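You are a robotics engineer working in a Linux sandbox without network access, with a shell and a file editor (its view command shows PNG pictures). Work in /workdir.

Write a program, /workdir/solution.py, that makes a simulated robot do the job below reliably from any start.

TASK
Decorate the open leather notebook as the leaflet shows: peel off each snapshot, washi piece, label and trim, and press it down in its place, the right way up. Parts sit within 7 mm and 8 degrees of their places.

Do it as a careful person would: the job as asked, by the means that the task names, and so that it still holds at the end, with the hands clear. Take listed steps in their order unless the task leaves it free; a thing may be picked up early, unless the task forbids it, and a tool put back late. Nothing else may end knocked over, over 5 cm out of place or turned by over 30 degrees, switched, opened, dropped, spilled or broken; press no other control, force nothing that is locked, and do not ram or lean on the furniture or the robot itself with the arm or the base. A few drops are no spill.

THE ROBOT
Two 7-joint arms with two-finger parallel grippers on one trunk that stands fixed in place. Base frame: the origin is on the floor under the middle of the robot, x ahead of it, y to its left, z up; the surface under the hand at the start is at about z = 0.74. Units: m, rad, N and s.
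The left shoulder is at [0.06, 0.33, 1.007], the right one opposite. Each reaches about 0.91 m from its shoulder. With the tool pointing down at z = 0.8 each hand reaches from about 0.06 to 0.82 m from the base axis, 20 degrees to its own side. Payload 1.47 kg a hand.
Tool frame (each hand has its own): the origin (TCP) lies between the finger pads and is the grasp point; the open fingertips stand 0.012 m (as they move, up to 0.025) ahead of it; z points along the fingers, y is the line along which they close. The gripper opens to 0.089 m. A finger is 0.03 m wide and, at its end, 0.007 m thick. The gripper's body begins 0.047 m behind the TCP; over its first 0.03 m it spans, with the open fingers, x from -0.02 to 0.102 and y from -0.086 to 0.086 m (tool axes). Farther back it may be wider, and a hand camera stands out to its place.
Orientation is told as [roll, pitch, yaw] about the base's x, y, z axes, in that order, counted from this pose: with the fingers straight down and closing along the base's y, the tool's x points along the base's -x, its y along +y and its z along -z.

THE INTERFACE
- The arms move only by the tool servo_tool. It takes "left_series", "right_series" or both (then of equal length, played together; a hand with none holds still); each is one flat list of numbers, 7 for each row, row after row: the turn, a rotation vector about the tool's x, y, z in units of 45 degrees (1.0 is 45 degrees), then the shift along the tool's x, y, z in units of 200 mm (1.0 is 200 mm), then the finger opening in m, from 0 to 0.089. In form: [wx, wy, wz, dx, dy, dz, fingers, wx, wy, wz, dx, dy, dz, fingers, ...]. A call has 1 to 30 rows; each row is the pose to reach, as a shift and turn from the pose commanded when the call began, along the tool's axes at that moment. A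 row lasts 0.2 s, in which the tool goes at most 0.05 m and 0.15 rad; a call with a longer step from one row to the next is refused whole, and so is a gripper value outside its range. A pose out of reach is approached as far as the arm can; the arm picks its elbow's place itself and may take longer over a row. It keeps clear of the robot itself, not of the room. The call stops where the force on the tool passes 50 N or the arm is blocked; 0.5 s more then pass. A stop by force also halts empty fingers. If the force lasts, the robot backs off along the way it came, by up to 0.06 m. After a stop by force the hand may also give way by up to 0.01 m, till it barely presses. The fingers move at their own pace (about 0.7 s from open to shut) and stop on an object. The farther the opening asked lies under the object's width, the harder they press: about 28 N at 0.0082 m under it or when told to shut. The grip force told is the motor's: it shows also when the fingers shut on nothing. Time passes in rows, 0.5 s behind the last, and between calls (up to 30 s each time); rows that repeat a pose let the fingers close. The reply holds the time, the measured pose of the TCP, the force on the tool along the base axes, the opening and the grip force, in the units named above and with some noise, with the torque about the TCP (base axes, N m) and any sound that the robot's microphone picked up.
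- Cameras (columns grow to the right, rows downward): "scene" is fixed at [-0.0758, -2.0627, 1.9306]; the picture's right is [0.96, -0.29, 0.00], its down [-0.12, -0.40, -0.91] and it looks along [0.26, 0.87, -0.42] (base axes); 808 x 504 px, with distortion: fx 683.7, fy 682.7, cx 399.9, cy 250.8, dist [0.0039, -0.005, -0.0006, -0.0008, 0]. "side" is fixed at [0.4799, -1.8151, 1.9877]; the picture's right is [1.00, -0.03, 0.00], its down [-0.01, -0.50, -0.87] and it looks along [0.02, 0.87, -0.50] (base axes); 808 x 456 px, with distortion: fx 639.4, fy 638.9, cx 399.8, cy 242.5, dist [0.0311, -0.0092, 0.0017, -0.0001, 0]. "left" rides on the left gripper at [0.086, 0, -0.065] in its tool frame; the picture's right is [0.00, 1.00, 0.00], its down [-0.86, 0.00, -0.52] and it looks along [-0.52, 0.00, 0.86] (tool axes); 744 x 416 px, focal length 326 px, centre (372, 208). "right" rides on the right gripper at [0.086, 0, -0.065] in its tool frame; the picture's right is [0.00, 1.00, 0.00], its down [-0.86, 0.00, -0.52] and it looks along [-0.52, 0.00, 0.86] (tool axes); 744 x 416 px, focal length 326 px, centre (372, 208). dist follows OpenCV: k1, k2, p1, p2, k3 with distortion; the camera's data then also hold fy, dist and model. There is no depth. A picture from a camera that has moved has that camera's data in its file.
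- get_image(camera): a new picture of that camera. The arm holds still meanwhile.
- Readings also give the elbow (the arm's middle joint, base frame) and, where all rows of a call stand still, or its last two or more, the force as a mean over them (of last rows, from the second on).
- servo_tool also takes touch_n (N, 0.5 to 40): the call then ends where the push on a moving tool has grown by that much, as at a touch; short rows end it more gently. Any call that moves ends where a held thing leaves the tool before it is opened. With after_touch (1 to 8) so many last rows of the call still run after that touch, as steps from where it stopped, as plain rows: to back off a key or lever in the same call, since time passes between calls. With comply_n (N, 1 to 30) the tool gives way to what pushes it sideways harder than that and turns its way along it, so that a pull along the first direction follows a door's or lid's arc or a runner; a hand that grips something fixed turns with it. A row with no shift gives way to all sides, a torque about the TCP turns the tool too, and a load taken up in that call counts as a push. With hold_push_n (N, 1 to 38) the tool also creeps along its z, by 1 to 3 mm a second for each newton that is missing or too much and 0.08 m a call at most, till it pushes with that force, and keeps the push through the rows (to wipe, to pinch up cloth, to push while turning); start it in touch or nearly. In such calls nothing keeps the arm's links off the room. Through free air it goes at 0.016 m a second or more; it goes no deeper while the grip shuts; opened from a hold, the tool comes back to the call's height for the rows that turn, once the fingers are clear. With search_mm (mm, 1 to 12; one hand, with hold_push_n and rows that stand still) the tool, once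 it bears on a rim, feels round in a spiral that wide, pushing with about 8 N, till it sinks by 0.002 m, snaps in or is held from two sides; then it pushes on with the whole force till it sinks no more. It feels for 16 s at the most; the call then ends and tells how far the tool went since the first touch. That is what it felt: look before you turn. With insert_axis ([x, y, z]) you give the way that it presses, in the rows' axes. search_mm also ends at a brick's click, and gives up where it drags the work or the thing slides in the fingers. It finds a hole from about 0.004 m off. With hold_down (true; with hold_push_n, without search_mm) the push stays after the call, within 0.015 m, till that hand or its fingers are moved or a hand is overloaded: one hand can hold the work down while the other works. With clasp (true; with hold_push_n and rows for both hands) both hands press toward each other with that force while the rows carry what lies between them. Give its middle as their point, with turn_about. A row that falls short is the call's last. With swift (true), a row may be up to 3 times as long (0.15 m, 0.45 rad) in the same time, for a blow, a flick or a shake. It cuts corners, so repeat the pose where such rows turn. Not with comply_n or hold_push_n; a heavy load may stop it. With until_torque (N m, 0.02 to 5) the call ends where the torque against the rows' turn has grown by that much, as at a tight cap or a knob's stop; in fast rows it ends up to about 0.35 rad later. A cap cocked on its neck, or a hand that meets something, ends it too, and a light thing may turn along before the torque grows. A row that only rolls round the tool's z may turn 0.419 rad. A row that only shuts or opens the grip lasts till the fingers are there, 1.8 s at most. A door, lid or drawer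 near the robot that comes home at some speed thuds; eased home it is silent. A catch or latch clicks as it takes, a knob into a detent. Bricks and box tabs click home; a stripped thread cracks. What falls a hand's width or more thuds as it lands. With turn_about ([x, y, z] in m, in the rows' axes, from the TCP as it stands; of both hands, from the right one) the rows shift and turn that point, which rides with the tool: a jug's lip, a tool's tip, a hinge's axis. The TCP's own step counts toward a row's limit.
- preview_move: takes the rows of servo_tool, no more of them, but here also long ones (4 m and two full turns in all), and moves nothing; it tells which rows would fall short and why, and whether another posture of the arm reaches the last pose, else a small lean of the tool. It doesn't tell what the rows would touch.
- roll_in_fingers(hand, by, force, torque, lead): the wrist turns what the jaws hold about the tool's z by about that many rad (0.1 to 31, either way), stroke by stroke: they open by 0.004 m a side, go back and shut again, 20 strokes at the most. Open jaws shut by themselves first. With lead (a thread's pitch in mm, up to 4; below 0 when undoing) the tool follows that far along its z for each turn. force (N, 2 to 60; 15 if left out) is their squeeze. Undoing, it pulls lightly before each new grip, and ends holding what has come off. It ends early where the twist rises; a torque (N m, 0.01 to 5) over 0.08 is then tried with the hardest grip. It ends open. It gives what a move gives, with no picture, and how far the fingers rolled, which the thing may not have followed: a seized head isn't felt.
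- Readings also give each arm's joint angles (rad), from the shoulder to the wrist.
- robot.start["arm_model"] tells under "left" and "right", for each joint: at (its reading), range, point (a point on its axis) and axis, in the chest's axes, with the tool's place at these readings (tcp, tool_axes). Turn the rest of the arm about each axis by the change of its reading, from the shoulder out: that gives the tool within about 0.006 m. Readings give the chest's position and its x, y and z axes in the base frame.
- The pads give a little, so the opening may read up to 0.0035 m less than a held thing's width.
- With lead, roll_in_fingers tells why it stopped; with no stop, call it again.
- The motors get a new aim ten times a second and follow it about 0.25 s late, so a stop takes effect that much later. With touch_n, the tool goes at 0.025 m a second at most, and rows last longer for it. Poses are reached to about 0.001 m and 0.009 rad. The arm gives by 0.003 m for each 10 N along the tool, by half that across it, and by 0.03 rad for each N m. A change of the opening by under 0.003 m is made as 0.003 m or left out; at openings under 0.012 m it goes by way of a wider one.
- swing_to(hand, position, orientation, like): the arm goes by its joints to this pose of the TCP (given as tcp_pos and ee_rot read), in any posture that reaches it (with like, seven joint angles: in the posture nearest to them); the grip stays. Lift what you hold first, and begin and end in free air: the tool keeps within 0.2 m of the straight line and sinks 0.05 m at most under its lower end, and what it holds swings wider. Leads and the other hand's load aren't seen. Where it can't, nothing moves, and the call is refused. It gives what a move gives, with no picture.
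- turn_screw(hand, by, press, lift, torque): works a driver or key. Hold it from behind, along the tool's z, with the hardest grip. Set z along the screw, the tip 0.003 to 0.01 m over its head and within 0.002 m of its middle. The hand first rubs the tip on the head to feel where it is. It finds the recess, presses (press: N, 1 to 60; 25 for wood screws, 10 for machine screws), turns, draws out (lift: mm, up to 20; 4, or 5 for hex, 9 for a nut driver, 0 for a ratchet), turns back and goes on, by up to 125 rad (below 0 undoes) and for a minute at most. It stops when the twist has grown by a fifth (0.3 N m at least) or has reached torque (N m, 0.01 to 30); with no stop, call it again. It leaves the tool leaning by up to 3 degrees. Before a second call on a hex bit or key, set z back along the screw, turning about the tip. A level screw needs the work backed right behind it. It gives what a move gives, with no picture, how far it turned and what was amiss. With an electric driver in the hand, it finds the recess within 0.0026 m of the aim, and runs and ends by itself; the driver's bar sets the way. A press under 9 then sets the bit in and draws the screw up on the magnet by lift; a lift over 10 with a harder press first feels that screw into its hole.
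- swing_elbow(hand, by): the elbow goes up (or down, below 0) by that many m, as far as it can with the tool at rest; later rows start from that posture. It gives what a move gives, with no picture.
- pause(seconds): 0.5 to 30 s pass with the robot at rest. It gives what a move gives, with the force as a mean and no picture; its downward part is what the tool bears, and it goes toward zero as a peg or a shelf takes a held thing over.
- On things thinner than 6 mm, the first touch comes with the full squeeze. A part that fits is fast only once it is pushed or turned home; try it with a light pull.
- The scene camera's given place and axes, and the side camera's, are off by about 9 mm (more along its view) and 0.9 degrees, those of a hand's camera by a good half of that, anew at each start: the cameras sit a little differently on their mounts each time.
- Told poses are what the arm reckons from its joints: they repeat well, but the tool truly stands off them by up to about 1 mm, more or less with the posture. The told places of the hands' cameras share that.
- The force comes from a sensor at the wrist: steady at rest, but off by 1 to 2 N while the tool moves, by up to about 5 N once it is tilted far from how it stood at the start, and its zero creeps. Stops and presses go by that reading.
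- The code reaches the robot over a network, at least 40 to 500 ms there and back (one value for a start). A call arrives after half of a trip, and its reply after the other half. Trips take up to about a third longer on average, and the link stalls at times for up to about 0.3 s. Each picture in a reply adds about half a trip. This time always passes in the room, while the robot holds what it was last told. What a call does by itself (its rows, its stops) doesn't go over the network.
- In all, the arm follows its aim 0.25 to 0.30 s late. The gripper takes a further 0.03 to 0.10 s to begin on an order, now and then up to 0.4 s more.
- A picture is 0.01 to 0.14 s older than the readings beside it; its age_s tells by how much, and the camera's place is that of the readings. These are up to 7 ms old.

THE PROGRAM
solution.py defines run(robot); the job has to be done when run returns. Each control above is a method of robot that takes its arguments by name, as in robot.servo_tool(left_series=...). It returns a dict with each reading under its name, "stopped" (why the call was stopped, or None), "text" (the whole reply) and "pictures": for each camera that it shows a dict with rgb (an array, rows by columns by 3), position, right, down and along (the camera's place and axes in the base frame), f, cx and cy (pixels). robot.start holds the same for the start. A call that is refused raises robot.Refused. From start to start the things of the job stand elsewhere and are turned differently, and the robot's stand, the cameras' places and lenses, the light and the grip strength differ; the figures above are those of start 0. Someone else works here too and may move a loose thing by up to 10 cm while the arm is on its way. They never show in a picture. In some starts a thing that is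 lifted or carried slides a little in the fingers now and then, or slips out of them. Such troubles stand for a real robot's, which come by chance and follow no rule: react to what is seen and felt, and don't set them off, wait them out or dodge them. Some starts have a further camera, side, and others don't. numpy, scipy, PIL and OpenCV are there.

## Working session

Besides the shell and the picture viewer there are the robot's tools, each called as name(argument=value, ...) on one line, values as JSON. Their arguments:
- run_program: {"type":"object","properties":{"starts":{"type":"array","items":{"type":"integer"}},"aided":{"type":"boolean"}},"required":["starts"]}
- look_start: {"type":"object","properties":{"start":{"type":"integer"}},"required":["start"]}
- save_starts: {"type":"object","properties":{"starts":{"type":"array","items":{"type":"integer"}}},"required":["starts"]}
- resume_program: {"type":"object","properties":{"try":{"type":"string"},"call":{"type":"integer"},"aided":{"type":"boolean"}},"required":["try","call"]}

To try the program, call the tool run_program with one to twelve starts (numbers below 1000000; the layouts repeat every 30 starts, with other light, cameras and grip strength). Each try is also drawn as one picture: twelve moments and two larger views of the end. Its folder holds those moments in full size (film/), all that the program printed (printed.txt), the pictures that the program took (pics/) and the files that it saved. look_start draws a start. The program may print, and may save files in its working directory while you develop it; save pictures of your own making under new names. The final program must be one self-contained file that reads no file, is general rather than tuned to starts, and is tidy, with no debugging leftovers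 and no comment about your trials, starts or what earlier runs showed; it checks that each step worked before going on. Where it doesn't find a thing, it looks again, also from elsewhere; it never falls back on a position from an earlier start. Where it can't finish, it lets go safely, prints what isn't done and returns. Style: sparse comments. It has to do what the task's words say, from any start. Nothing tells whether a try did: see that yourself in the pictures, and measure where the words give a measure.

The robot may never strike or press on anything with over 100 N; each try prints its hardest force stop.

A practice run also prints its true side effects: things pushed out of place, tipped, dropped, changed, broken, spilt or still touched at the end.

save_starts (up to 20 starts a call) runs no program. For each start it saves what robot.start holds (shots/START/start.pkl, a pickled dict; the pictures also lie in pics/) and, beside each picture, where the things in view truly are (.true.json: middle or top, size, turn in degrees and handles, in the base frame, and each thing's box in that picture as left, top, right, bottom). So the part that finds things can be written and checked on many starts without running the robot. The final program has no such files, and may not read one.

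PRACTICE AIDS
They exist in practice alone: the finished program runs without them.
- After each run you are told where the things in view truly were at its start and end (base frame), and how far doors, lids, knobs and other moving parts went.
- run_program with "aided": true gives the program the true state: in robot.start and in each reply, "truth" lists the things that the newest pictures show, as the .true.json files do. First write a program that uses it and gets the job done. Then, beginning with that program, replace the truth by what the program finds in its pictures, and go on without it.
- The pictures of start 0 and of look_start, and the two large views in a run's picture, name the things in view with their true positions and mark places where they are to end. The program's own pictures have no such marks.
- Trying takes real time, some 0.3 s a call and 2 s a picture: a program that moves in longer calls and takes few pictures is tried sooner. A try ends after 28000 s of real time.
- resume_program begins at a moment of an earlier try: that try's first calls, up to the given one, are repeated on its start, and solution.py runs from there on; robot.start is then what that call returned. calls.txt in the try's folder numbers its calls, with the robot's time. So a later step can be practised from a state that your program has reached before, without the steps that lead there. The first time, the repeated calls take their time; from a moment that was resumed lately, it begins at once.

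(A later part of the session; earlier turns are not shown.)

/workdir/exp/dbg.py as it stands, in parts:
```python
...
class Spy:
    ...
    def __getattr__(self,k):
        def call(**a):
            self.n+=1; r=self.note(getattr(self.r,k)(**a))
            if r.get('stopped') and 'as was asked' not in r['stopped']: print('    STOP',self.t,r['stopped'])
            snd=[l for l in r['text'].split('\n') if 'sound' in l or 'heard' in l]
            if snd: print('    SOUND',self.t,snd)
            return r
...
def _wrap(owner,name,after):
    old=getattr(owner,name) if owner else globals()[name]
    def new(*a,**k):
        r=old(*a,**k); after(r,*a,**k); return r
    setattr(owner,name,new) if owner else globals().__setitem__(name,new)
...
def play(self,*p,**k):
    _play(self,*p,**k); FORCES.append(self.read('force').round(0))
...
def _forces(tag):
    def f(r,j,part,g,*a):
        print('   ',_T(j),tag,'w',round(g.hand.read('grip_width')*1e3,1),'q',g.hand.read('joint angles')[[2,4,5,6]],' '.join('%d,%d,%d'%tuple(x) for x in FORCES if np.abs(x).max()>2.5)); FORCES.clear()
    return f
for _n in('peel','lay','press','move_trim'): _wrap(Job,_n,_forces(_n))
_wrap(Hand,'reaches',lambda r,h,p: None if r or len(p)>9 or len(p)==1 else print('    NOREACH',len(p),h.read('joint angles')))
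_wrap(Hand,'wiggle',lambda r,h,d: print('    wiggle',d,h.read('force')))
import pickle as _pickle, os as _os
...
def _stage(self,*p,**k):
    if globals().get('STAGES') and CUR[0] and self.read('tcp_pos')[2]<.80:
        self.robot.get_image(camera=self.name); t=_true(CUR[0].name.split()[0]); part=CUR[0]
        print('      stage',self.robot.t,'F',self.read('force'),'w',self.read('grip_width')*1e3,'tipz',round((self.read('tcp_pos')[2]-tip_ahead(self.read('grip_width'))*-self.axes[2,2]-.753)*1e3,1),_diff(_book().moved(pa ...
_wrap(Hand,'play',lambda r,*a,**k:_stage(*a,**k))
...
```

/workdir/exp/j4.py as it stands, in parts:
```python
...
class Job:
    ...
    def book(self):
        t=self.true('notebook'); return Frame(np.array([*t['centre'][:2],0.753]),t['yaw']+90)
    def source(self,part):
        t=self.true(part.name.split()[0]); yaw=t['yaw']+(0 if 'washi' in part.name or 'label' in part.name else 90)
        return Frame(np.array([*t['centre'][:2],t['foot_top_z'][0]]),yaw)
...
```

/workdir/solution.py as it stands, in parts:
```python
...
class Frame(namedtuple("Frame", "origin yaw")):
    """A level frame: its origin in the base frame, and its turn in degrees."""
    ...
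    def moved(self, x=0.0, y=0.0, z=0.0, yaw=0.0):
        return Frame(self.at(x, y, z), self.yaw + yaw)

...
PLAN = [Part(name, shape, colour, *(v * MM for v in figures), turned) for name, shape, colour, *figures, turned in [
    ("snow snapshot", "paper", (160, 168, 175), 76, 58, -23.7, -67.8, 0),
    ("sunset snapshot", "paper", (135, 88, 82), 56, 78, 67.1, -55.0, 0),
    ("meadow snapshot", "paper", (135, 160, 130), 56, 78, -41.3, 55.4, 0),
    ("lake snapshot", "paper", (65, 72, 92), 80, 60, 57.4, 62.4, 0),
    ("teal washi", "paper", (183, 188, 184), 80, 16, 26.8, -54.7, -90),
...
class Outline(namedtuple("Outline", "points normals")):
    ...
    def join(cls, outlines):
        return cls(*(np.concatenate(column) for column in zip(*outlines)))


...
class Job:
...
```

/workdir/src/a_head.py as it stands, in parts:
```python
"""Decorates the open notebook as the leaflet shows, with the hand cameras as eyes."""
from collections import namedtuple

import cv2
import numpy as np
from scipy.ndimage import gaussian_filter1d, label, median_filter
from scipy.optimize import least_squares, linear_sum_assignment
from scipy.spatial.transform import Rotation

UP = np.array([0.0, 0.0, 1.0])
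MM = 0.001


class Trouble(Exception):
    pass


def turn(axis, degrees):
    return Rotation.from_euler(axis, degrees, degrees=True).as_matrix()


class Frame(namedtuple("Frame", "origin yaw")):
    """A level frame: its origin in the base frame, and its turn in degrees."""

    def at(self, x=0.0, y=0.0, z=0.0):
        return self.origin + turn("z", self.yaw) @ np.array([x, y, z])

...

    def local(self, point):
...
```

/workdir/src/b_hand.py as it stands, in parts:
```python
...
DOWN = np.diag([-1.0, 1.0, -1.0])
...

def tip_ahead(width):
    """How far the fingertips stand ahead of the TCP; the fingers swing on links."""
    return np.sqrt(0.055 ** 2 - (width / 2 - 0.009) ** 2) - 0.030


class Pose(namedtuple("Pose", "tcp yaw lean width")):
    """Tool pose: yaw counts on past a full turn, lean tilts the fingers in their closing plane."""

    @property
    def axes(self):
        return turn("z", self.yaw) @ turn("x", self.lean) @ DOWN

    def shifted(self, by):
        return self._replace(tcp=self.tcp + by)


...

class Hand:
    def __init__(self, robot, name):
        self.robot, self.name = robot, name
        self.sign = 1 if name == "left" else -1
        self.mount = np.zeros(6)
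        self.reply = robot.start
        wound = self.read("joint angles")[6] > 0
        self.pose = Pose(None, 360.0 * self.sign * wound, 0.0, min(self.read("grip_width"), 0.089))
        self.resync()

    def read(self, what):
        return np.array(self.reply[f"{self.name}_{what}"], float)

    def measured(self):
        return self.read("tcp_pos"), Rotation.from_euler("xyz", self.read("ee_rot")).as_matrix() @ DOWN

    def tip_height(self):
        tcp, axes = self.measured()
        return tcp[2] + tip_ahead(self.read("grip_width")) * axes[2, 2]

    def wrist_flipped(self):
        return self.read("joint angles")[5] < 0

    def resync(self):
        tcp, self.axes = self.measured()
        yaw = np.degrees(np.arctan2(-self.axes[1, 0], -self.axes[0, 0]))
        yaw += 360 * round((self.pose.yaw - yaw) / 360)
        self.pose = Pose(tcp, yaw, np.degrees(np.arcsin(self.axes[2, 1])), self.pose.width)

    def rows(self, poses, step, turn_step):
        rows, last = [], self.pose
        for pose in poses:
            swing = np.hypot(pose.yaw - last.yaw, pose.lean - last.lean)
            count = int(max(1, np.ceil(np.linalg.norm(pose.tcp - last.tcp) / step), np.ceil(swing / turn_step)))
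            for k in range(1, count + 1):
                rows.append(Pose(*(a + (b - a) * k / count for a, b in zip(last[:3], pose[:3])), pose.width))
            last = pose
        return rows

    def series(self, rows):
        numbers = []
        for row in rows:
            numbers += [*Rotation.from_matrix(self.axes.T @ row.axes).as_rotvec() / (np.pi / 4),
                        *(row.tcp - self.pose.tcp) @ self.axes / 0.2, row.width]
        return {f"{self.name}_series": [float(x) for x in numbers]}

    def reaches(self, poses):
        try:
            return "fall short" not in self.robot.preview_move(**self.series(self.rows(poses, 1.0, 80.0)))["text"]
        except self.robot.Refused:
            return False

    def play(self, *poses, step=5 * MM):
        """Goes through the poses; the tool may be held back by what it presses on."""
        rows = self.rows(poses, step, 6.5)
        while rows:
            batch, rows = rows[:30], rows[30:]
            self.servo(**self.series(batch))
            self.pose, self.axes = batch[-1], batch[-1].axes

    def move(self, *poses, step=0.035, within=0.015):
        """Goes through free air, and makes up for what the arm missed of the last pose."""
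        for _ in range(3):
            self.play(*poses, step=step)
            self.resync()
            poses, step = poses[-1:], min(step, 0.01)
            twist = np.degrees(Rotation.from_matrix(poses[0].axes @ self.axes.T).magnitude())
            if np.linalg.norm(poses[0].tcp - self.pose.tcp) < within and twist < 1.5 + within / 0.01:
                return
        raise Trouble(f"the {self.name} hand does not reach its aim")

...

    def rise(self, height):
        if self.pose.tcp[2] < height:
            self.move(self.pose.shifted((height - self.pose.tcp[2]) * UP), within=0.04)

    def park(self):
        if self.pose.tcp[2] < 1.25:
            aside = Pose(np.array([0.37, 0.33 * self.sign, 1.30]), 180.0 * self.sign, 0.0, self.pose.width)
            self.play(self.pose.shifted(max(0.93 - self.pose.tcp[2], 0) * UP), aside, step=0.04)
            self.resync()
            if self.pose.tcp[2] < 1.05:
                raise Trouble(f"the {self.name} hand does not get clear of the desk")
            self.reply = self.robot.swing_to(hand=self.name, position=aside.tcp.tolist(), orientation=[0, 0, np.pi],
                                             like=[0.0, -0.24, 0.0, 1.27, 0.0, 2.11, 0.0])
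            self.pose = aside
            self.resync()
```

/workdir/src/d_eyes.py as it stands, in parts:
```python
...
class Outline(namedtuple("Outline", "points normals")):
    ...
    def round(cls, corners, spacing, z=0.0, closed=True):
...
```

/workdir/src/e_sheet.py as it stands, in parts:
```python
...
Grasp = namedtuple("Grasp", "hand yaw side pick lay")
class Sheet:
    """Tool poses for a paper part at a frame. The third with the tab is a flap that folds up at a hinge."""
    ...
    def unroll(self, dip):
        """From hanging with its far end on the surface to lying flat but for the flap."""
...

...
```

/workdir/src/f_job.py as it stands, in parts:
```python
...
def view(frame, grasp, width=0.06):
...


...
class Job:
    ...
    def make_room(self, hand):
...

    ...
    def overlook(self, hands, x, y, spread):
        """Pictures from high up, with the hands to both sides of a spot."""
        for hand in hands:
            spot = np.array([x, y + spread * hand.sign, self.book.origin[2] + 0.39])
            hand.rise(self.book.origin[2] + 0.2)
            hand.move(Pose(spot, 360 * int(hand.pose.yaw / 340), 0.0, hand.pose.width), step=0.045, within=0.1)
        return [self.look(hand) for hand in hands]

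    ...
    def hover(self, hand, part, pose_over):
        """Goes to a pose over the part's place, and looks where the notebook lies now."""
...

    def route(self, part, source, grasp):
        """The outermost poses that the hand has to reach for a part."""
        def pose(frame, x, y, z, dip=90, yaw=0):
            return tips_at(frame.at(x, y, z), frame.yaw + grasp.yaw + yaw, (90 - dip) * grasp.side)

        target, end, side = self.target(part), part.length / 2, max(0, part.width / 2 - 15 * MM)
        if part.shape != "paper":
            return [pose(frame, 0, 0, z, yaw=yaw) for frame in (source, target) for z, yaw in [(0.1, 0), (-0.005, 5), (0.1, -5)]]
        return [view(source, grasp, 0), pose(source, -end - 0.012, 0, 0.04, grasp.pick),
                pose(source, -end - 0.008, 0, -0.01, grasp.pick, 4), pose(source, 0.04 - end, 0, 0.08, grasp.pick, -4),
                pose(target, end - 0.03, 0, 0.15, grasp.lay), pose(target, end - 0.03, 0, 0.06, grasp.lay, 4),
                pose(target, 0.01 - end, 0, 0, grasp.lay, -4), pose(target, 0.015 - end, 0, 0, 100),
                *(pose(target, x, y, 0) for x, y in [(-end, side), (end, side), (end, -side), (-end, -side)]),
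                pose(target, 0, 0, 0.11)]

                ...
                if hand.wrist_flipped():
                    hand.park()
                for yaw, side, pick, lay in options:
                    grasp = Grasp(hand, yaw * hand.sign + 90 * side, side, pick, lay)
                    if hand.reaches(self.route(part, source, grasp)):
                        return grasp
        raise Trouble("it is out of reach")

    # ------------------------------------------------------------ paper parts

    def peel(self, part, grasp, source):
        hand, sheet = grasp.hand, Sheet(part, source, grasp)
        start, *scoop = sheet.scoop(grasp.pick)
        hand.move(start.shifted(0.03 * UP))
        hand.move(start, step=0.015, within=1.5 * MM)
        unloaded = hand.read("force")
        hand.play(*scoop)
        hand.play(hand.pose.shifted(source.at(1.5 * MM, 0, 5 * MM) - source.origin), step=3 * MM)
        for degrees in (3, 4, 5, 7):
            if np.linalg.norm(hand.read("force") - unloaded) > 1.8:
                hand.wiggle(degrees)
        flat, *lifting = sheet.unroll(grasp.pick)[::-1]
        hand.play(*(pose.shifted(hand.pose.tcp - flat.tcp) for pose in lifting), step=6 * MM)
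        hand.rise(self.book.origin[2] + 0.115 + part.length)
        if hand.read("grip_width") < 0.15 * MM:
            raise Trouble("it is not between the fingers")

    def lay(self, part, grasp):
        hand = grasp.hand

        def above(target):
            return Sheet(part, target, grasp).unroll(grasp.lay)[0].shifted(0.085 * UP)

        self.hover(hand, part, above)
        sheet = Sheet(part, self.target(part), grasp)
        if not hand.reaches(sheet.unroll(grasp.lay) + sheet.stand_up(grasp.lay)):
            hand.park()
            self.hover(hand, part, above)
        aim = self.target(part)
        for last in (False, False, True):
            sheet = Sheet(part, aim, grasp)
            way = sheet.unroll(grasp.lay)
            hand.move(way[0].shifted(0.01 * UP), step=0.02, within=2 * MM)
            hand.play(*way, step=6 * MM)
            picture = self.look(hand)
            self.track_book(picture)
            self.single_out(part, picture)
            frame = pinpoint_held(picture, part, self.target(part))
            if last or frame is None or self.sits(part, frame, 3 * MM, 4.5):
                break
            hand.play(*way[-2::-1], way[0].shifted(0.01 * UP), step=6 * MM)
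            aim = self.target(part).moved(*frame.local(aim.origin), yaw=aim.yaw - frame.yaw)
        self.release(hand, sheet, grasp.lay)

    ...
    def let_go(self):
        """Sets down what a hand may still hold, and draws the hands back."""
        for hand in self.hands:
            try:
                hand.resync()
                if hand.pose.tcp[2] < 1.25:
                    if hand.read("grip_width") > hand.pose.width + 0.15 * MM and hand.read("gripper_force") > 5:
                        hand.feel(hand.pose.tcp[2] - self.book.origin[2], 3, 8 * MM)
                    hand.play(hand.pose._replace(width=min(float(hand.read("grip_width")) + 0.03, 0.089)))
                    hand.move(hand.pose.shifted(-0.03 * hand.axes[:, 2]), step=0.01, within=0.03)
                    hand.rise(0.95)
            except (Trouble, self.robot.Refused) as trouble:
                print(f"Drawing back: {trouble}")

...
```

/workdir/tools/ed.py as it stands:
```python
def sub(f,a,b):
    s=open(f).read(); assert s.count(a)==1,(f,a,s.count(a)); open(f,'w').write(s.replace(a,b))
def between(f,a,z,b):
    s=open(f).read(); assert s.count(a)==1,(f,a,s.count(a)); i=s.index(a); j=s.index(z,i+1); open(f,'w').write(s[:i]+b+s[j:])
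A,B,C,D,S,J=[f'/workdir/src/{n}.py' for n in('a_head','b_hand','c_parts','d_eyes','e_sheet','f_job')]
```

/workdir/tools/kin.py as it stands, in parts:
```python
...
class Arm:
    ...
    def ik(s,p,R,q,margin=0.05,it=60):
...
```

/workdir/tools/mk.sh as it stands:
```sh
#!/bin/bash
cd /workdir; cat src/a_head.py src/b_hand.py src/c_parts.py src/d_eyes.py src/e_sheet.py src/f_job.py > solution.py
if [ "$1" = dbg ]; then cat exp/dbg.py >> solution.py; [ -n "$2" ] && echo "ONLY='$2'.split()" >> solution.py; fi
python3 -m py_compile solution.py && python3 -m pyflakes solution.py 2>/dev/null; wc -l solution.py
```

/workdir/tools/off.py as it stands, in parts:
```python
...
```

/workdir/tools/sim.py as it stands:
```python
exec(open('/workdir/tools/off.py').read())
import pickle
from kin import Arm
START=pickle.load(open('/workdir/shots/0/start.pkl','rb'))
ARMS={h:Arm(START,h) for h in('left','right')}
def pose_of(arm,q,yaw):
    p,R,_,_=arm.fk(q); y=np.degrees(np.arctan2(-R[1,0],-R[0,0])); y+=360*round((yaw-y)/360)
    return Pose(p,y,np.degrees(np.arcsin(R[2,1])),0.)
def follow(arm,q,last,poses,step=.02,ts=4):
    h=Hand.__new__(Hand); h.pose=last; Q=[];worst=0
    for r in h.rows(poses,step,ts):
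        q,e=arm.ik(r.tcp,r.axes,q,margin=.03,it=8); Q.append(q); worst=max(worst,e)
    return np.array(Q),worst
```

```bash
cd /workdir; ls runs | tr '\n' ' '; echo; for r in 04[5-9] 05[0-4]; do for d in runs/${r}_*; do echo "== $d $(wc -l < $d/printed.txt) $(tail -1 $d/calls.txt)"; done; done; head -c 2500 runs/047*/printed.txt
```

```text
002_start1 004_start0 005_start0 006_start0 007_start8 008_start8 009_start8 010_start8 011_start8 012_start8 013_start8 014_start8 015_start8 016_start8 017_start8 018_start8 019_start8 020_start8 021_start8 022_start8 023_start8 024_start8 025_start8 026_start4 027_start8 028_start4 029_start4 030_start4 031_start4 032_start4 033_start4 034_start4 035_start4 036_start4 037_start4 038_start4 039_start4 040_start4 041_start4 042_start4 043_start4 044_start4 045_start4 046_start4 047_start4 048_start4 049_start4 050_start4 051_start4 052_start4 053_start18 053_start4 054_start35 054_start39 054_start43 054_start51 055_start39 056_start39 057_start39 058_start39 059_start47 
== runs/045_start4 10 81 88.7 s get_image
== runs/046_start4 8 75 83.3 s get_image
== runs/047_start4 11 1023 135.7 s preview_move
== runs/048_start4 12 154 186.3 s get_image
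== runs/049_start4 21 51 53.4 s get_image
== runs/050_start4 12 46 56.5 s servo_tool
== runs/051_start4 10 148 182.7 s get_image
== runs/052_start4 209 470 612.5 s get_image
== runs/053_start18 128 232 329.6 s servo_tool
== runs/053_start4 40 38 51.0 s preview_move
== runs/054_start35 14 28 65.6 s servo_tool
== runs/054_start39 28 31 52.4 s servo_tool
== runs/054_start43 14 27 59.5 s servo_tool
== runs/054_start51 14 28 66.1 s servo_tool
(0.44, -0.05) snow:--,--,50,50, sunset:--,--,32,32, meadow:40,32,32,32, lake:50,50,--,--, blue:68,68,76,76, red:58,58,68,68, teal:68,50,50,68, beige:68,68,50,58, yellow:32,32,--,--, pink:--,--,32,40,
(0.44, 0) snow:--,--,50,50, sunset:40,32,32,32, meadow:32,32,32,40, lake:50,50,--,--, blue:58,58,68,68, red:58,50,50,--, teal:68,68,50,58, beige:68,68,58,--, yellow:32,32,--,--, pink:--,--,32,--,
(0.44, 0.05) snow:--,--,50,50, sunset:32,32,32,40, meadow:32,32,--,--, lake:50,50,--,--, blue:58,50,50,68, red:58,50,50,--, teal:68,76,58,58, beige:76,--,68,--, yellow:32,32,--,--, pink:--,--,32,--,
(0.44, 0.1) snow:50,50,50,50, sunset:32,32,32,32, meadow:32,32,--,--, lake:50,50,--,--, blue:58,50,50,68, red:58,50,50,--, teal:76,--,68,--, beige:76,76,--,--, yellow:32,32,--,--, pink:--,--,32,--,
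(0.49, -0.05) snow:--,--,50,50, sunset:--,--,32,32, meadow:32,32,32,32, lake:50,50,--,--, blue:50,50,68,68, red:50,50,50,76, teal:58,50,50,50, beige:68,58,50,50, yellow:32,32,--,--, pink:--,--,32,48,
(0.49, 0.05) snow:--,--,50,50, sunset:32,32,32,32, meadow:32,32,--,--, lake:50,50,--,--, blue:50,50,50,68, red:50,50,50,76, teal:68,68,50,50, beige:68,68,50,--, yellow:32,32,--,--, pink:--,--,32,--,
(0.49, 0.15) snow:50,50,50,50, sunset:32,32,32,32, meadow:32,32,--,--, lake:50,50,--,--, blue:50,50,50,50, red:50,50,50,--, teal:68,68,--,--, beige:68,68,--,--, yellow:32,32,--,--, pink:--,--,32,--,
(0.54, -0.05) snow:--,--,50,50, sunset:--,--,32,32, meadow:32,32,--,--, lake:50,50,--,--, blue:--,--,50,50, red:50,50,50,68, teal:50,50,50,50, beige:58,58,50,--, yellow:32,32,--,--, pink:--,--,32,32,
(0.54, 0.1) snow:--,--,50,50, sunset:32,32,32,32, meadow:32,32,--,--, lake:50,50,--,--, blue:50,50,--,--, red:50,50,50,--, teal:50,68,--,--, beige:50,50,--,--, yellow:32,32,--,--, pink:--,--,32,--,
(0.59, 0) snow:--,--,50,50, sunset:--,--,32,32, meadow:32,32,--,--, lake:50,50,--,--, blue:50,50,50,50, red:50,50,50,50, teal:50,76,50,68, beige:50,50,76,--, yellow:32,32,--,--, pink:--,--,32,32,
(0.59, 0.15) snow:--,--,50,50, sunset:32,32,--,--, meadow:32,32,--,--, lake:50,50,--,--, blue:50,50,--,--, red:50,50,50,--, teal:50,50,--,--, beige:50,50,--,--, yellow:32,32,--,--, pink:--,--,32,--,
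```

```bash
cd /workdir; grep -v "^  " runs/052_start4/printed.txt | cut -c1-170 | head -40; echo; grep -v "^  " runs/053_start18/printed.txt | cut -c1-170 | head -20; grep -n "def choose" -A22 exp/j4.py | cut -c1-200 | head -50
```

```text
snow snapshot right (-90, 1, 50, 68)
sunset snapshot right (-90, 1, 32, 68)
meadow snapshot left (270, 1, 32, 68)
TROUBLE the left hand fell short: stopped in row 8 (left hand): the force on the tool passed its limit at 54 N (the readings are from after the stop); the commanded pose 
lake snapshot left (270, 1, 50, 68)
blue washi right (-90, 1, 50, 68)
red washi right (-90, 1, 50, 68)
teal washi right (-90, 1, 68, 68)
beige washi left (270, 1, 76, 76)
yellow label left (270, 1, 32, 68)
pink label right (-90, 1, 32, 68)
wax seal left (180, 0, 90, 90)
gold star left (180, 0, 90, 90)
purple heart left (180, 0, 90, 90)
mint button left (180, 0, 90, 90)
TROUBLE the left hand fell short: out of reach

sunset snapshot right (-90, 1, 32, 68)
meadow snapshot left (270, 1, 32, 68)
lake snapshot left (270, 1, 50, 68)
red washi left (270, 1, 50, 68)
teal washi left (270, 1, 50, 68)
beige washi left (270, 1, 50, 68)
pink label right (-90, 1, 32, 68)
Traceback (most recent call last):
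<run_path>.Trouble: the right hand did not reach its aim
67:    def choose(self,part):
68-        for hand in self.hands:
69-            if hand.pose.tcp[2]<1.25:
70-                for g in self.options(part,hand)[0]:
71-                    if hand.reaches(self.route(part,g)): return g
72-                hand.park()
73-        src=self.source(part)
74-        hands=sorted(self.hands,key=lambda h:-h.sign*src.origin[1])
75-        for level in zip(*(self.options(part,h) for h in hands)):
76-            for gs in level:
77-                for g in gs:
78-                    if g.hand.reaches(self.route(part,g)): return g
79-        raise Trouble('out of reach')
80-    def paper(self,part):
81-        g=self.choose(part); hand=g.hand; print(part.name,hand.name,g[1:])
82-        way,shut=Sheet(part,self.source(part),g).scoop(g.pick)
83-        hand.move(self.view(self.source(part),g,0.06)); self.look(hand,'above',part)
84-        sheet=Sheet(part,self.source(part),g); way,shut=sheet.scoop(g.pick)
85-        hand.move(way[0].shifted(0.03*UP)); hand.move(way[0],step=0.015); zero=hand.read('force'); self.look(hand,'before',part)
86-        hand.move(*way[1:],step=0.005,pressing=True)
87-        hand.move(*shut,pressing=True); self.look(hand,'shut',part)
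88-        hand.move(hand.pose.shifted(sheet.hinge.at(1.5*MM,0,5*MM)-sheet.hinge.origin),step=0.003,pressing=True)
89-        for deg in (3,4,5,7,0):
```

```bash
cd /workdir; python3 - <<'E'
exec(open('tools/ed.py').read())
between(B,"class Pose(","class Hand:",'''class Pose(namedtuple("Pose", "tcp yaw lean pitch width")):
    """Tool pose: yaw counts on past a full turn, lean tilts the fingers in their closing plane."""

    @property
    def axes(self):
        return turn("xyz", [self.lean, self.pitch, self.yaw]) @ DOWN

    def shifted(self, by):
        return self._replace(tcp=self.tcp + by)


def tips_at(point, yaw, lean=0.0, width=0.0, side=0):
    """The pose with the point between the fingertips or, with side, at the edge of one of them."""
    pose = Pose(point, yaw, lean, 0.0, width)
    return pose.shifted(pose.axes @ (0, side * width / 2, -tip_ahead(width)))


''')
between(B,"class Hand:","    def reaches(",'''class Hand:
    def __init__(self, robot, name):
        self.robot, self.name = robot, name
        self.sign = 1 if name == "left" else -1
        self.mount = np.zeros(6)
        self.reply = robot.start
        wound = self.read("joint angles")[6] > 0
        self.pose = Pose(None, 360.0 * self.sign * wound, 0.0, 0.0, min(self.read("grip_width"), 0.089))
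        self.resync()

    def read(self, what):
        return np.array(self.reply[f"{self.name}_{what}"], float)

    def resync(self):
        lean, pitch, yaw = np.degrees(self.read("ee_rot"))
        self.pose = Pose(self.read("tcp_pos"), yaw + 360 * round((self.pose.yaw - yaw) / 360), lean, pitch, self.pose.width)

    def tip_height(self):
        return self.read("tcp_pos")[2] + tip_ahead(self.read("grip_width")) * self.pose.axes[2, 2]

    def holds(self):
        return self.read("grip_width") > self.pose.width + 0.15 * MM and self.read("gripper_force") > 5

    def rows(self, poses, step, turn_step):
        rows, last = [], self.pose
        for pose in poses:
            swing = np.linalg.norm(np.subtract(pose[1:4], last[1:4]))
            count = int(max(1, np.ceil(np.linalg.norm(pose.tcp - last.tcp) / step), np.ceil(swing / turn_step)))
            for k in range(1, count + 1):
                rows.append(Pose(*(a + (b - a) * k / count for a, b in zip(last[:4], pose[:4])), pose.width))
            last = pose
        return rows

    def series(self, rows):
        numbers, axes = [], self.pose.axes
        for row in rows:
            numbers += [*Rotation.from_matrix(axes.T @ row.axes).as_rotvec() / (np.pi / 4),
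                        *(row.tcp - self.pose.tcp) @ axes / 0.2, row.width]
        return {f"{self.name}_series": [float(x) for x in numbers]}

''')
sub(B,"self.pose, self.axes = batch[-1], batch[-1].axes","self.pose = batch[-1]")
sub(B,"poses[0].axes @ self.axes.T","poses[0].axes @ self.pose.axes.T")
s=open(B).read(); s=s[:s.index("    def rise(self")]+'''    def rise(self, height):
        if self.pose.tcp[2] < height:
            self.play(self.pose.shifted((height - self.pose.tcp[2]) * UP), step=0.035)
            self.resync()

    def swing(self, x, y, z, joints):
        """Goes into a known posture: on straight paths alone, the arm winds itself up by and by."""
        place = [x, y * self.sign, z]
        if np.linalg.norm(self.pose.tcp - place) > 0.01:
            self.rise(0.93)
            self.reply = self.robot.swing_to(hand=self.name, position=place, orientation=[0, 0, np.pi], like=joints)
            self.pose = self.pose._replace(yaw=180.0 * self.sign)
            self.resync()

    def get_ready(self):
        self.swing(0.40, 0.20, 1.02, READY)

    def park(self):
        self.swing(0.37, 0.33, 1.30, PARKED)
'''
open(B,'w').write(s)
sub(B,'''

def tip_ahead''','''READY = [0.37, -0.33, 0.0, 2.1, 0.0, 1.35, 0.37]
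PARKED = [0.0, -0.24, 0.0, 1.27, 0.0, 2.11, 0.0]


def tip_ahead''')
sub(J,"hand.move(Pose(spot, 360 * int(hand.pose.yaw / 340), 0.0, hand.pose.width), step=0.045, within=0.1)","hand.move(Pose(spot, 360 * int(hand.pose.yaw / 340), 0.0, 0.0, hand.pose.width), step=0.045, within=0.1)")
between(J,"    def route(","    # ------------------------------------------------------------ paper parts",'''    def routes(self, part, source, grasp):
        """The outermost poses that the hand has to reach to take a part, and to put it on."""
        def pose(frame, x, y, z, dip=90, yaw=0):
            return tips_at(frame.at(x, y, z), frame.yaw + grasp.yaw + yaw, (90 - dip) * grasp.side)

        target, end, side = self.target(part), part.length / 2, max(0, part.width / 2 - 15 * MM)
        if part.shape != "paper":
            return [[pose(frame, 0, 0, z, yaw=yaw) for frame in (source, target) for z, yaw in [(0.1, 0), (-0.005, 5), (0.1, -5)]]]
        return [[view(source, grasp, 0), pose(source, -end - 0.012, 0, 0.04, grasp.pick),
                 pose(source, -end - 0.008, 0, -0.01, grasp.pick, 4), pose(source, 0.04 - end, 0, 0.08, grasp.pick, -4),
                 pose(source, 0.04 - end, 0, 0.15, grasp.pick)],
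                [pose(target, end - 0.03, 0, 0.15, grasp.lay), pose(target, end - 0.03, 0, 0.06, grasp.lay, 4),
                 pose(target, 0.01 - end, 0, 0, grasp.lay, -4), pose(target, 0.015 - end, 0, 0, 100), view(target, grasp, 0),
                 *(pose(target, x, y, 0) for x, y in [(-end, side), (end, side), (end, -side), (-end, -side)])]]

    def grasps(self, part, hand):
        """The ways to take a part, the best first: a low dip, and little turning of the wrist."""
        if part.shape != "paper":
            return [Grasp(hand, yaw * hand.sign, 0, 90, 90) for yaw in (180, 0, 360, -180)]
        first = 1 if part.turn else -hand.sign
        return [Grasp(hand, 180 * hand.sign + 90 * side, side, dip, max(dip, 68))
                for dip in ([32, 40, 48, 56] if part.length < 0.06 else [50, 58, 68, 76]) for side in (first, -first)]

    def choose(self, part, source):
        for hand in sorted(self.hands, key=lambda h: -h.sign * self.book.local(source.origin)[1]):
            self.make_room(hand)
            hand.get_ready()
            for grasp in self.grasps(part, hand):
                if all(hand.reaches(route) for route in self.routes(part, source, grasp)):
                    return grasp
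        raise Trouble("it is out of reach")

''')
sub(J,'''        hand.rise(self.book.origin[2] + 0.115 + part.length)
        if hand.read("grip_width") < 0.15 * MM:
''','''        hand.rise(self.book.origin[2] + 0.14 + part.length)
        if not hand.holds():
''')
between(J,"        def above(target):","        aim = self.target(part)\n",'''        hand.get_ready()
        self.hover(hand, part, lambda target: Sheet(part, target, grasp).unroll(grasp.lay)[0].shifted(0.085 * UP))
''')
sub(J,"        hand = grasp.hand\n\n        hand.get_ready()","        hand = grasp.hand\n        hand.get_ready()")
sub(J,'''if hand.read("grip_width") > hand.pose.width + 0.15 * MM and hand.read("gripper_force") > 5:''','if hand.holds():')
sub(J,"-0.03 * hand.axes[:, 2]","-0.03 * hand.pose.axes[:, 2]")
s=open('exp/dbg.py').read()
s=s.replace("-self.axes[2,2]","-self.pose.axes[2,2]").replace("g.hand.read('joint angles')[[2,4,5,6]]","g.hand.read('joint angles')")
s=s.replace("_wrap(Hand,'reaches',lambda r,h,p: None if r or len(p)>9 or len(p)==1 else print('    NOREACH',len(p),h.read('joint angles')))\n","")
s=s.replace("            snd=[","            if k=='preview_move' and 'fall short' in r['text']: print('      pv',len(list(a.values())[0])//7,r['text'][r['text'].index('(')+1:][:70])\n            if k=='swing_to' and globals().get('SWINGS'): print('      swing',a['hand'],round(r['time_s']-t0,1),np.array(r[a['hand']+'_joint angles']))\n            snd=[")
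s=s.replace("self.n+=1; r=","self.n+=1; t0=self.t; r=")
open('exp/dbg.py','w').write(s)
E
python3 - <<'E'
exec(open('/workdir/tools/sim.py').read())
for h,s in(('left',1),('right',-1)):
    p=Pose(np.array([.40,.2*s,1.02]),180.*s,0,0,0)
    print(ARMS[h].ik(p.tcp,p.axes,READY))
E
grep -n "\.axes" src/f_job.py
```

```text
(array([ 0.37, -0.39, -0.  ,  2.27, -0.  ,  1.26,  0.37]), 0.0)
(array([ 0.37, -0.39, -0.  ,  2.27, -0.  ,  1.26,  0.37]), 0.0)
131:                pose = pose.shifted(0.02 * pose.axes[:, 0] - 0.11 * pose.axes[:, 2])
326:                    hand.move(hand.pose.shifted(-0.03 * hand.pose.axes[:, 2]), step=0.01, within=0.03)
```

```bash
cd /workdir; sed -i 's/^READY = .*/READY = [0.37, -0.39, 0.0, 2.27, 0.0, 1.26, 0.37]/' src/b_hand.py; tools/mk.sh; cat > exp/tab.py <<'E'
def run(robot):
    job=Job(robot)
    xy=dict(lake=(58,297),meadow=(46,192),sunset=(46,-192),snow=(56,-297),yellow=(45,382),pink=(45,-382),beige=(-92,215),teal=(-92,165),red=(-92,-165),blue=(-92,-215),wax=(-103,290),gold=(-102,360),purple=(-103,-290),mint=(-103,-360))
    NS=[(.44,-.05),(.44,0),(.44,.05),(.44,.1),(.49,-.05),(.49,0),(.49,.05),(.49,.1),(.49,.15),(.54,-.05),(.54,.05),(.54,.1),(.59,0),(.59,.05),(.59,.1),(.59,.15)]
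    res={}
    L,R=job.hands
    for hand,own in [(L,1),(R,1),(R,0),(L,0)]:
        job.make_room(hand); t=hand.reply['time_s']; hand.get_ready(); print(hand.name,hand.reply['time_s'],hand.read('joint angles'))
        for N in NS:
            job.book=Frame(np.array([*N,.753]),0.)
            for p in PLAN:
                k=p.name.split()[0]; v=xy[k]
                if (v[1]*hand.sign>0)!=bool(own) or (N,k) in res: continue
                src=job.book.moved(v[0]*MM,v[1]*MM,.066 if v[0]>0 else .034)
                for g in job.grasps(p,hand):
                    if all(hand.reaches(r) for r in job.routes(p,src,g)):
                        res[N,k]=('' if own else '!')+f'{g.yaw*hand.sign}/{g.pick}'.replace('180/90','.'); break
    for N in NS: print(N,' '.join(p.name[:2]+':'+res.get((N,p.name.split()[0]),'NONE') for p in PLAN))
E
cat exp/tab.py >> solution.py
```

```text
823 solution.py
```

run_program(starts=[47], aided=true)

```text
start 47: the program ran to its end; ended at 150 s after 593 calls; force stops 0; side effects: none; picture: runs/060_start47/film.png
truly, at the start (base frame, m): small lake snapshot middle [0.498, 0.347, 0.819], turned -90.0 degrees; small meadow snapshot middle [0.486, 0.242, 0.819], turned -90.0 degrees; small sunset snapshot middle [0.486, -0.142, 0.819], turned -90.0 degrees; small snow snapshot middle [0.496, -0.247, 0.819], turned -90.0 degrees; long beige washi piece middle [0.348, 0.265, 0.787], turned 0.0 degrees; long teal washi piece middle [0.348, 0.215, 0.787], turned 0.0 degrees; long red washi piece middle [0.348, -0.115, 0.787], turned 0.0 degrees; long blue washi piece middle [0.348, -0.165, 0.787], turned 0.0 degrees; yellow caption label middle [0.485, 0.432, 0.819], turned 0.0 degrees; pink caption label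 middle [0.485, -0.332, 0.819], turned 0.0 degrees; stick-on wax seal middle [0.337, 0.34, 0.79], turned -90.0 degrees; stick-on gold star middle [0.338, 0.41, 0.79], turned -90.0 degrees; stick-on purple heart middle [0.337, -0.24, 0.79], turned -90.0 degrees; stick-on mint button middle [0.337, -0.31, 0.79], turned -90.0 degrees; sticker project board middle [0.405, 0.05, 0.779], turned -90.0 degrees; open leather notebook middle [0.44, 0.05, 0.75], turned -90.0 degrees
truly, at the end (base frame, m): small lake snapshot middle [0.498, 0.347, 0.819], turned -90.0 degrees; small meadow snapshot middle [0.486, 0.242, 0.819], turned -90.0 degrees; small sunset snapshot middle [0.486, -0.142, 0.819], turned -90.0 degrees; small snow snapshot middle [0.496, -0.247, 0.819], turned -90.0 degrees; long beige washi piece middle [0.348, 0.265, 0.787], turned 0.0 degrees; long teal washi piece middle [0.348, 0.215, 0.787], turned 0.0 degrees; long red washi piece middle [0.348, -0.115, 0.787], turned 0.0 degrees; long blue washi piece middle [0.348, -0.165, 0.787], turned 0.0 degrees; yellow caption label middle [0.485, 0.432, 0.819], turned 0.0 degrees; pink caption label middle [0.485, -0.332, 0.819], turned 0.0 degrees; stick-on wax seal middle [0.337, 0.34, 0.79], turned -90.0 degrees; stick-on gold star middle [0.338, 0.41, 0.79], turned -90.0 degrees; stick-on purple heart middle [0.337, -0.24, 0.79], turned -90.0 degrees; stick-on mint button middle [0.337, -0.31, 0.79], turned -90.0 degrees; sticker project board middle [0.405, 0.05, 0.779], turned -90.0 degrees; open leather notebook middle [0.44, 0.05, 0.75], turned -90.0 degrees
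left 7.8 [ 0.358 -0.384  0.005  2.265  0.005  1.262  0.36 ]
right 76.1 [ 0.37  -0.386 -0.003  2.267 -0.003  1.26   0.368]
right 76.1 [ 0.37  -0.386 -0.003  2.267 -0.003  1.26   0.368]
left 147.0 [ 0.372 -0.384 -0.005  2.267 -0.003  1.262  0.367]
(0.44, -0.05) sn:90/50 su:90/32 me:90/32 la:90/50 te:270/68 be:270/68 bl:90/76 re:90/68 pi:90/32 ye:270/32 wa:. go:. pu:. mi:.
(0.44, 0) sn:90/50 su:90/32 me:90/32 la:90/50 te:270/68 be:270/68 bl:90/68 re:90/50 pi:90/32 ye:270/32 wa:. go:. pu:. mi:.
(0.44, 0.05) sn:90/50 su:90/32 me:90/32 la:90/50 te:270/68 be:270/76 bl:90/50 re:90/50 pi:90/32 ye:270/32 wa:. go:. pu:. mi:.
(0.44, 0.1) sn:90/50 su:90/32 me:90/32 la:90/50 te:270/76 be:270/76 bl:90/50 re:90/50 pi:90/32 ye:270/32 wa:. go:. pu:. mi:.
(0.49, -0.05) sn:90/50 su:90/32 me:90/32 la:90/50 te:270/58 be:270/68 bl:90/68 re:90/50 pi:90/32 ye:270/32 wa:. go:. pu:. mi:.
(0.49, 0) sn:90/50 su:90/32 me:90/32 la:90/50 te:270/68 be:90/50 bl:90/50 re:90/50 pi:90/32 ye:270/32 wa:. go:. pu:. mi:.
(0.49, 0.05) sn:90/50 su:90/32 me:90/32 la:90/50 te:270/68 be:270/68 bl:90/50 re:90/50 pi:90/32 ye:270/32 wa:. go:. pu:. mi:.
(0.49, 0.1) sn:90/50 su:90/32 me:90/32 la:90/50 te:270/68 be:270/68 bl:90/50 re:90/50 pi:90/32 ye:270/32 wa:. go:. pu:. mi:.
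(0.49, 0.15) sn:90/50 su:90/32 me:90/32 la:90/50 te:270/68 be:270/68 bl:90/50 re:90/50 pi:90/32 ye:270/32 wa:. go:. pu:. mi:.
(0.54, -0.05) sn:90/50 su:90/32 me:90/32 la:90/50 te:270/50 be:270/58 bl:90/50 re:90/50 pi:90/32 ye:270/32 wa:. go:. pu:. mi:.
(0.54, 0.05) sn:90/50 su:90/32 me:90/32 la:90/50 te:270/50 be:270/50 bl:90/50 re:90/50 pi:90/32 ye:270/32 wa:. go:. pu:. mi:.
(0.54, 0.1) sn:90/50 su:90/32 me:90/32 la:90/50 te:270/50 be:270/50 bl:!90/50 re:90/50 pi:90/32 ye:270/32 wa:. go:. pu:. mi:.
(0.59, 0) sn:90/50 su:90/32 me:90/32 la:90/50 te:270/50 be:270/50 bl:90/50 re:90/50 pi:90/32 ye:270/32 wa:. go:. pu:. mi:.
(0.59, 0.05) sn:90/50 su:90/32 me:90/32 la:90/50 te:270/50 be:270/50 bl:!90/50 re:90/50 pi:90/32 ye:270/32 wa:. go:. pu:. mi:.
(0.59, 0.1) sn:90/50 su:!90/32 me:90/32 la:90/50 te:270/50 be:270/50 bl:!90/50 re:90/50 pi:90/32 ye:270/32 wa:. go:. pu:. mi:.
(0.59, 0.15) sn:90/50 su:!90/32 me:90/32 la:90/50 te:270/50 be:270/50 bl:!90/50 re:90/50 pi:90/32 ye:270/32 wa:. go:. pu:. mi:.
```

```bash
cd /workdir; tools/mk.sh dbg; echo "SWINGS=True" >> solution.py
```

```text
916 solution.py
```

run_program(starts=[47], aided=true)

```text
start 47: the program ran to its end; ended at 808 s after 489 calls; force stops 0; side effects: none; picture: runs/061_start47/film.png
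truly, at the start (base frame, m): small lake snapshot middle [0.498, 0.347, 0.819], turned -90.0 degrees; small meadow snapshot middle [0.486, 0.242, 0.819], turned -90.0 degrees; small sunset snapshot middle [0.486, -0.142, 0.819], turned -90.0 degrees; small snow snapshot middle [0.496, -0.247, 0.819], turned -90.0 degrees; long beige washi piece middle [0.348, 0.265, 0.787], turned 0.0 degrees; long teal washi piece middle [0.348, 0.215, 0.787], turned 0.0 degrees; long red washi piece middle [0.348, -0.115, 0.787], turned 0.0 degrees; long blue washi piece middle [0.348, -0.165, 0.787], turned 0.0 degrees; yellow caption label middle [0.485, 0.432, 0.819], turned 0.0 degrees; pink caption label middle [0.485, -0.332, 0.819], turned 0.0 degrees; stick-on wax seal middle [0.337, 0.34, 0.79], turned -90.0 degrees; stick-on gold star middle [0.338, 0.41, 0.79], turned -90.0 degrees; stick-on purple heart middle [0.337, -0.24, 0.79], turned -90.0 degrees; stick-on mint button middle [0.337, -0.31, 0.79], turned -90.0 degrees; sticker project board middle [0.405, 0.05, 0.779], turned -90.0 degrees; open leather notebook middle [0.44, 0.05, 0.75], turned -90.0 degrees
truly, at the end (base frame, m): small lake snapshot middle [0.498, 0.113, 0.753], turned -91.0 degrees; small meadow snapshot middle [0.398, 0.107, 0.753], turned -91.0 degrees; small sunset snapshot middle [0.508, -0.002, 0.753], turned -90.0 degrees; small snow snapshot middle [0.416, -0.013, 0.753], turned -91.0 degrees; long beige washi piece middle [0.443, 0.111, 0.753], turned -91.0 degrees; long teal washi piece middle [0.467, -0.003, 0.753], turned -91.0 degrees; long red washi piece middle [0.369, -0.003, 0.753], turned -92.0 degrees; long blue washi piece middle [0.496, 0.068, 0.753], turned 0.0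 degrees; yellow caption label middle [0.353, 0.127, 0.753], turned -89.0 degrees; pink caption label middle [0.346, -0.02, 0.753], turned -91.0 degrees; stick-on wax seal middle [0.35, 0.078, 0.755], turned -91.0 degrees; stick-on gold star middle [0.393, 0.033, 0.755], turned -93.0 degrees; stick-on purple heart middle [0.433, 0.032, 0.755], turned -89.0 degrees; stick-on mint button middle [0.345, 0.028, 0.755], turned -91.0 degrees
4 -0.4 -0.   2.3 -0.   1.3  0.4]
    [685s #399] pinpoint 0.61 from guess [0.5 0.5 0. ] 0.0 err [ 2.1 -0.6  0.1] 0.1 
    [703s #412] pinpoint 0.6 from guess [-1.  -1.5  0. ] 0.0 err [ 1.9 -1.   0.1] 0.4 TRUE OFF [-2.  -2.2  0. ] 0.0
    [703s #412] move_trim w 59.6 q [ 0.5 -0.1  0.2  2.5  0.   0.8  0.7] 
    [708s #415] press w 0.0 q [ 0.5  0.   0.2  2.6 -0.   0.5  0.7] -7,6,20
    [710s #417] pinpoint 0.64 from guess [-1.  -1.5  0. ] 0.0 err [ 1.  -1.1  0.1] 0.4 TRUE OFF [-1.  -2.2  0. ] 0.0
      swing left 1.5 [ 0.4 -0.4 -0.   2.3 -0.   1.3  0.4]
[713s #420] gold star left (180, 0, 90, 90) [ 0.4 -0.4 -0.   2.3 -0.   1.3  0.4]
    [715s #422] pinpoint 0.55 from guess [0.5 0.  0. ] 1.0 err [ 0.5 -0.5  0.1] 1.1 
    [734s #435] pinpoint 0.45 from guess [-1.  -0.5  0. ] -3.0 err [ 1.1 -0.9  0.1] -0.5 TRUE OFF [-0.2 -1.2  0. ] -2.0
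    [734s #435] move_trim w 59.6 q [ 0.5  0.1  0.2  2.3 -0.   0.8  0.7] 
    [739s #438] press w 0.0 q [ 0.5  0.2  0.2  2.3 -0.1  0.6  0.7] -6,6,18
    [741s #440] pinpoint 0.45 from guess [-1.  -0.5  0. ] -1.0 err [ 1.  -0.8  0.1] 1.6 TRUE OFF [-0.6 -0.4  0. ] -3.0
      swing left 2.3 [ 0.  -0.2 -0.   1.3 -0.   2.1  0. ]
      swing right 2.1 [ 0.4 -0.4 -0.   2.3 -0.   1.3  0.4]
[746s #444] purple heart right (-180, 0, 90, 90) [ 0.4 -0.4 -0.   2.3 -0.   1.3  0.4]
    [749s #446] pinpoint 0.52 from guess [-1.   0.5  0. ] -2.0 err [ 0.3 -0.8  0.1] -1.9 
    [766s #459] pinpoint 0.48 from guess [-0.5 -2.   0. ] 2.0 err [ 0.4 -0.8  0.1] 0.7 TRUE OFF [-0.6 -2.5  0. ] 1.0
    [766s #459] move_trim w 60.4 q [ 0.6  0.3  0.2  2.  -0.1  0.9  0.8] 
    [771s #462] press w 0.0 q [ 0.6  0.4  0.2  2.  -0.1  0.7  0.8] -5,-5,16
    [772s #464] pinpoint 0.48 from guess [-0.5 -2.   0. ] 4.0 err [ 0.4 -0.8  0.1] 2.7 TRUE OFF [-1.6 -2.5  0. ] 1.0
      swing right 2.4 [ 0.3 -0.4  0.   2.3  0.   1.3  0.4]
[776s #467] mint button right (-180, 0, 90, 90) [ 0.3 -0.4  0.   2.3  0.   1.3  0.4]
    [778s #469] pinpoint 0.51 from guess [0.5 1.  0. ] 0.0 err [ 0.4 -0.8  0.1] 0.1 
    [797s #482] pinpoint 0.47 from guess [-1. -2.  0.] 0.0 err [ 0.  -1.6  0.1] 0.5 TRUE OFF [-1.4 -0.7  0. ] -1.0
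    [797s #482] move_trim w 59.6 q [ 0.6  0.1  0.4  2.2 -0.1  0.8  1. ] 
    [802s #485] press w 0.0 q [ 0.6  0.2  0.3  2.3 -0.1  0.6  1. ] -5,-7,21
    [804s #487] pinpoint 0.46 from guess [ 0. -2.  0.] 0.0 err [ 1.3 -1.6  0.1] 0.4 TRUE OFF [-0.9 -2.3  0. ] 0.0
      swing right 2.3 [ 0.  -0.2 -0.   1.3 -0.   2.1  0. ]
Not done: teal washi
END 807.6 489 15.704168152
```

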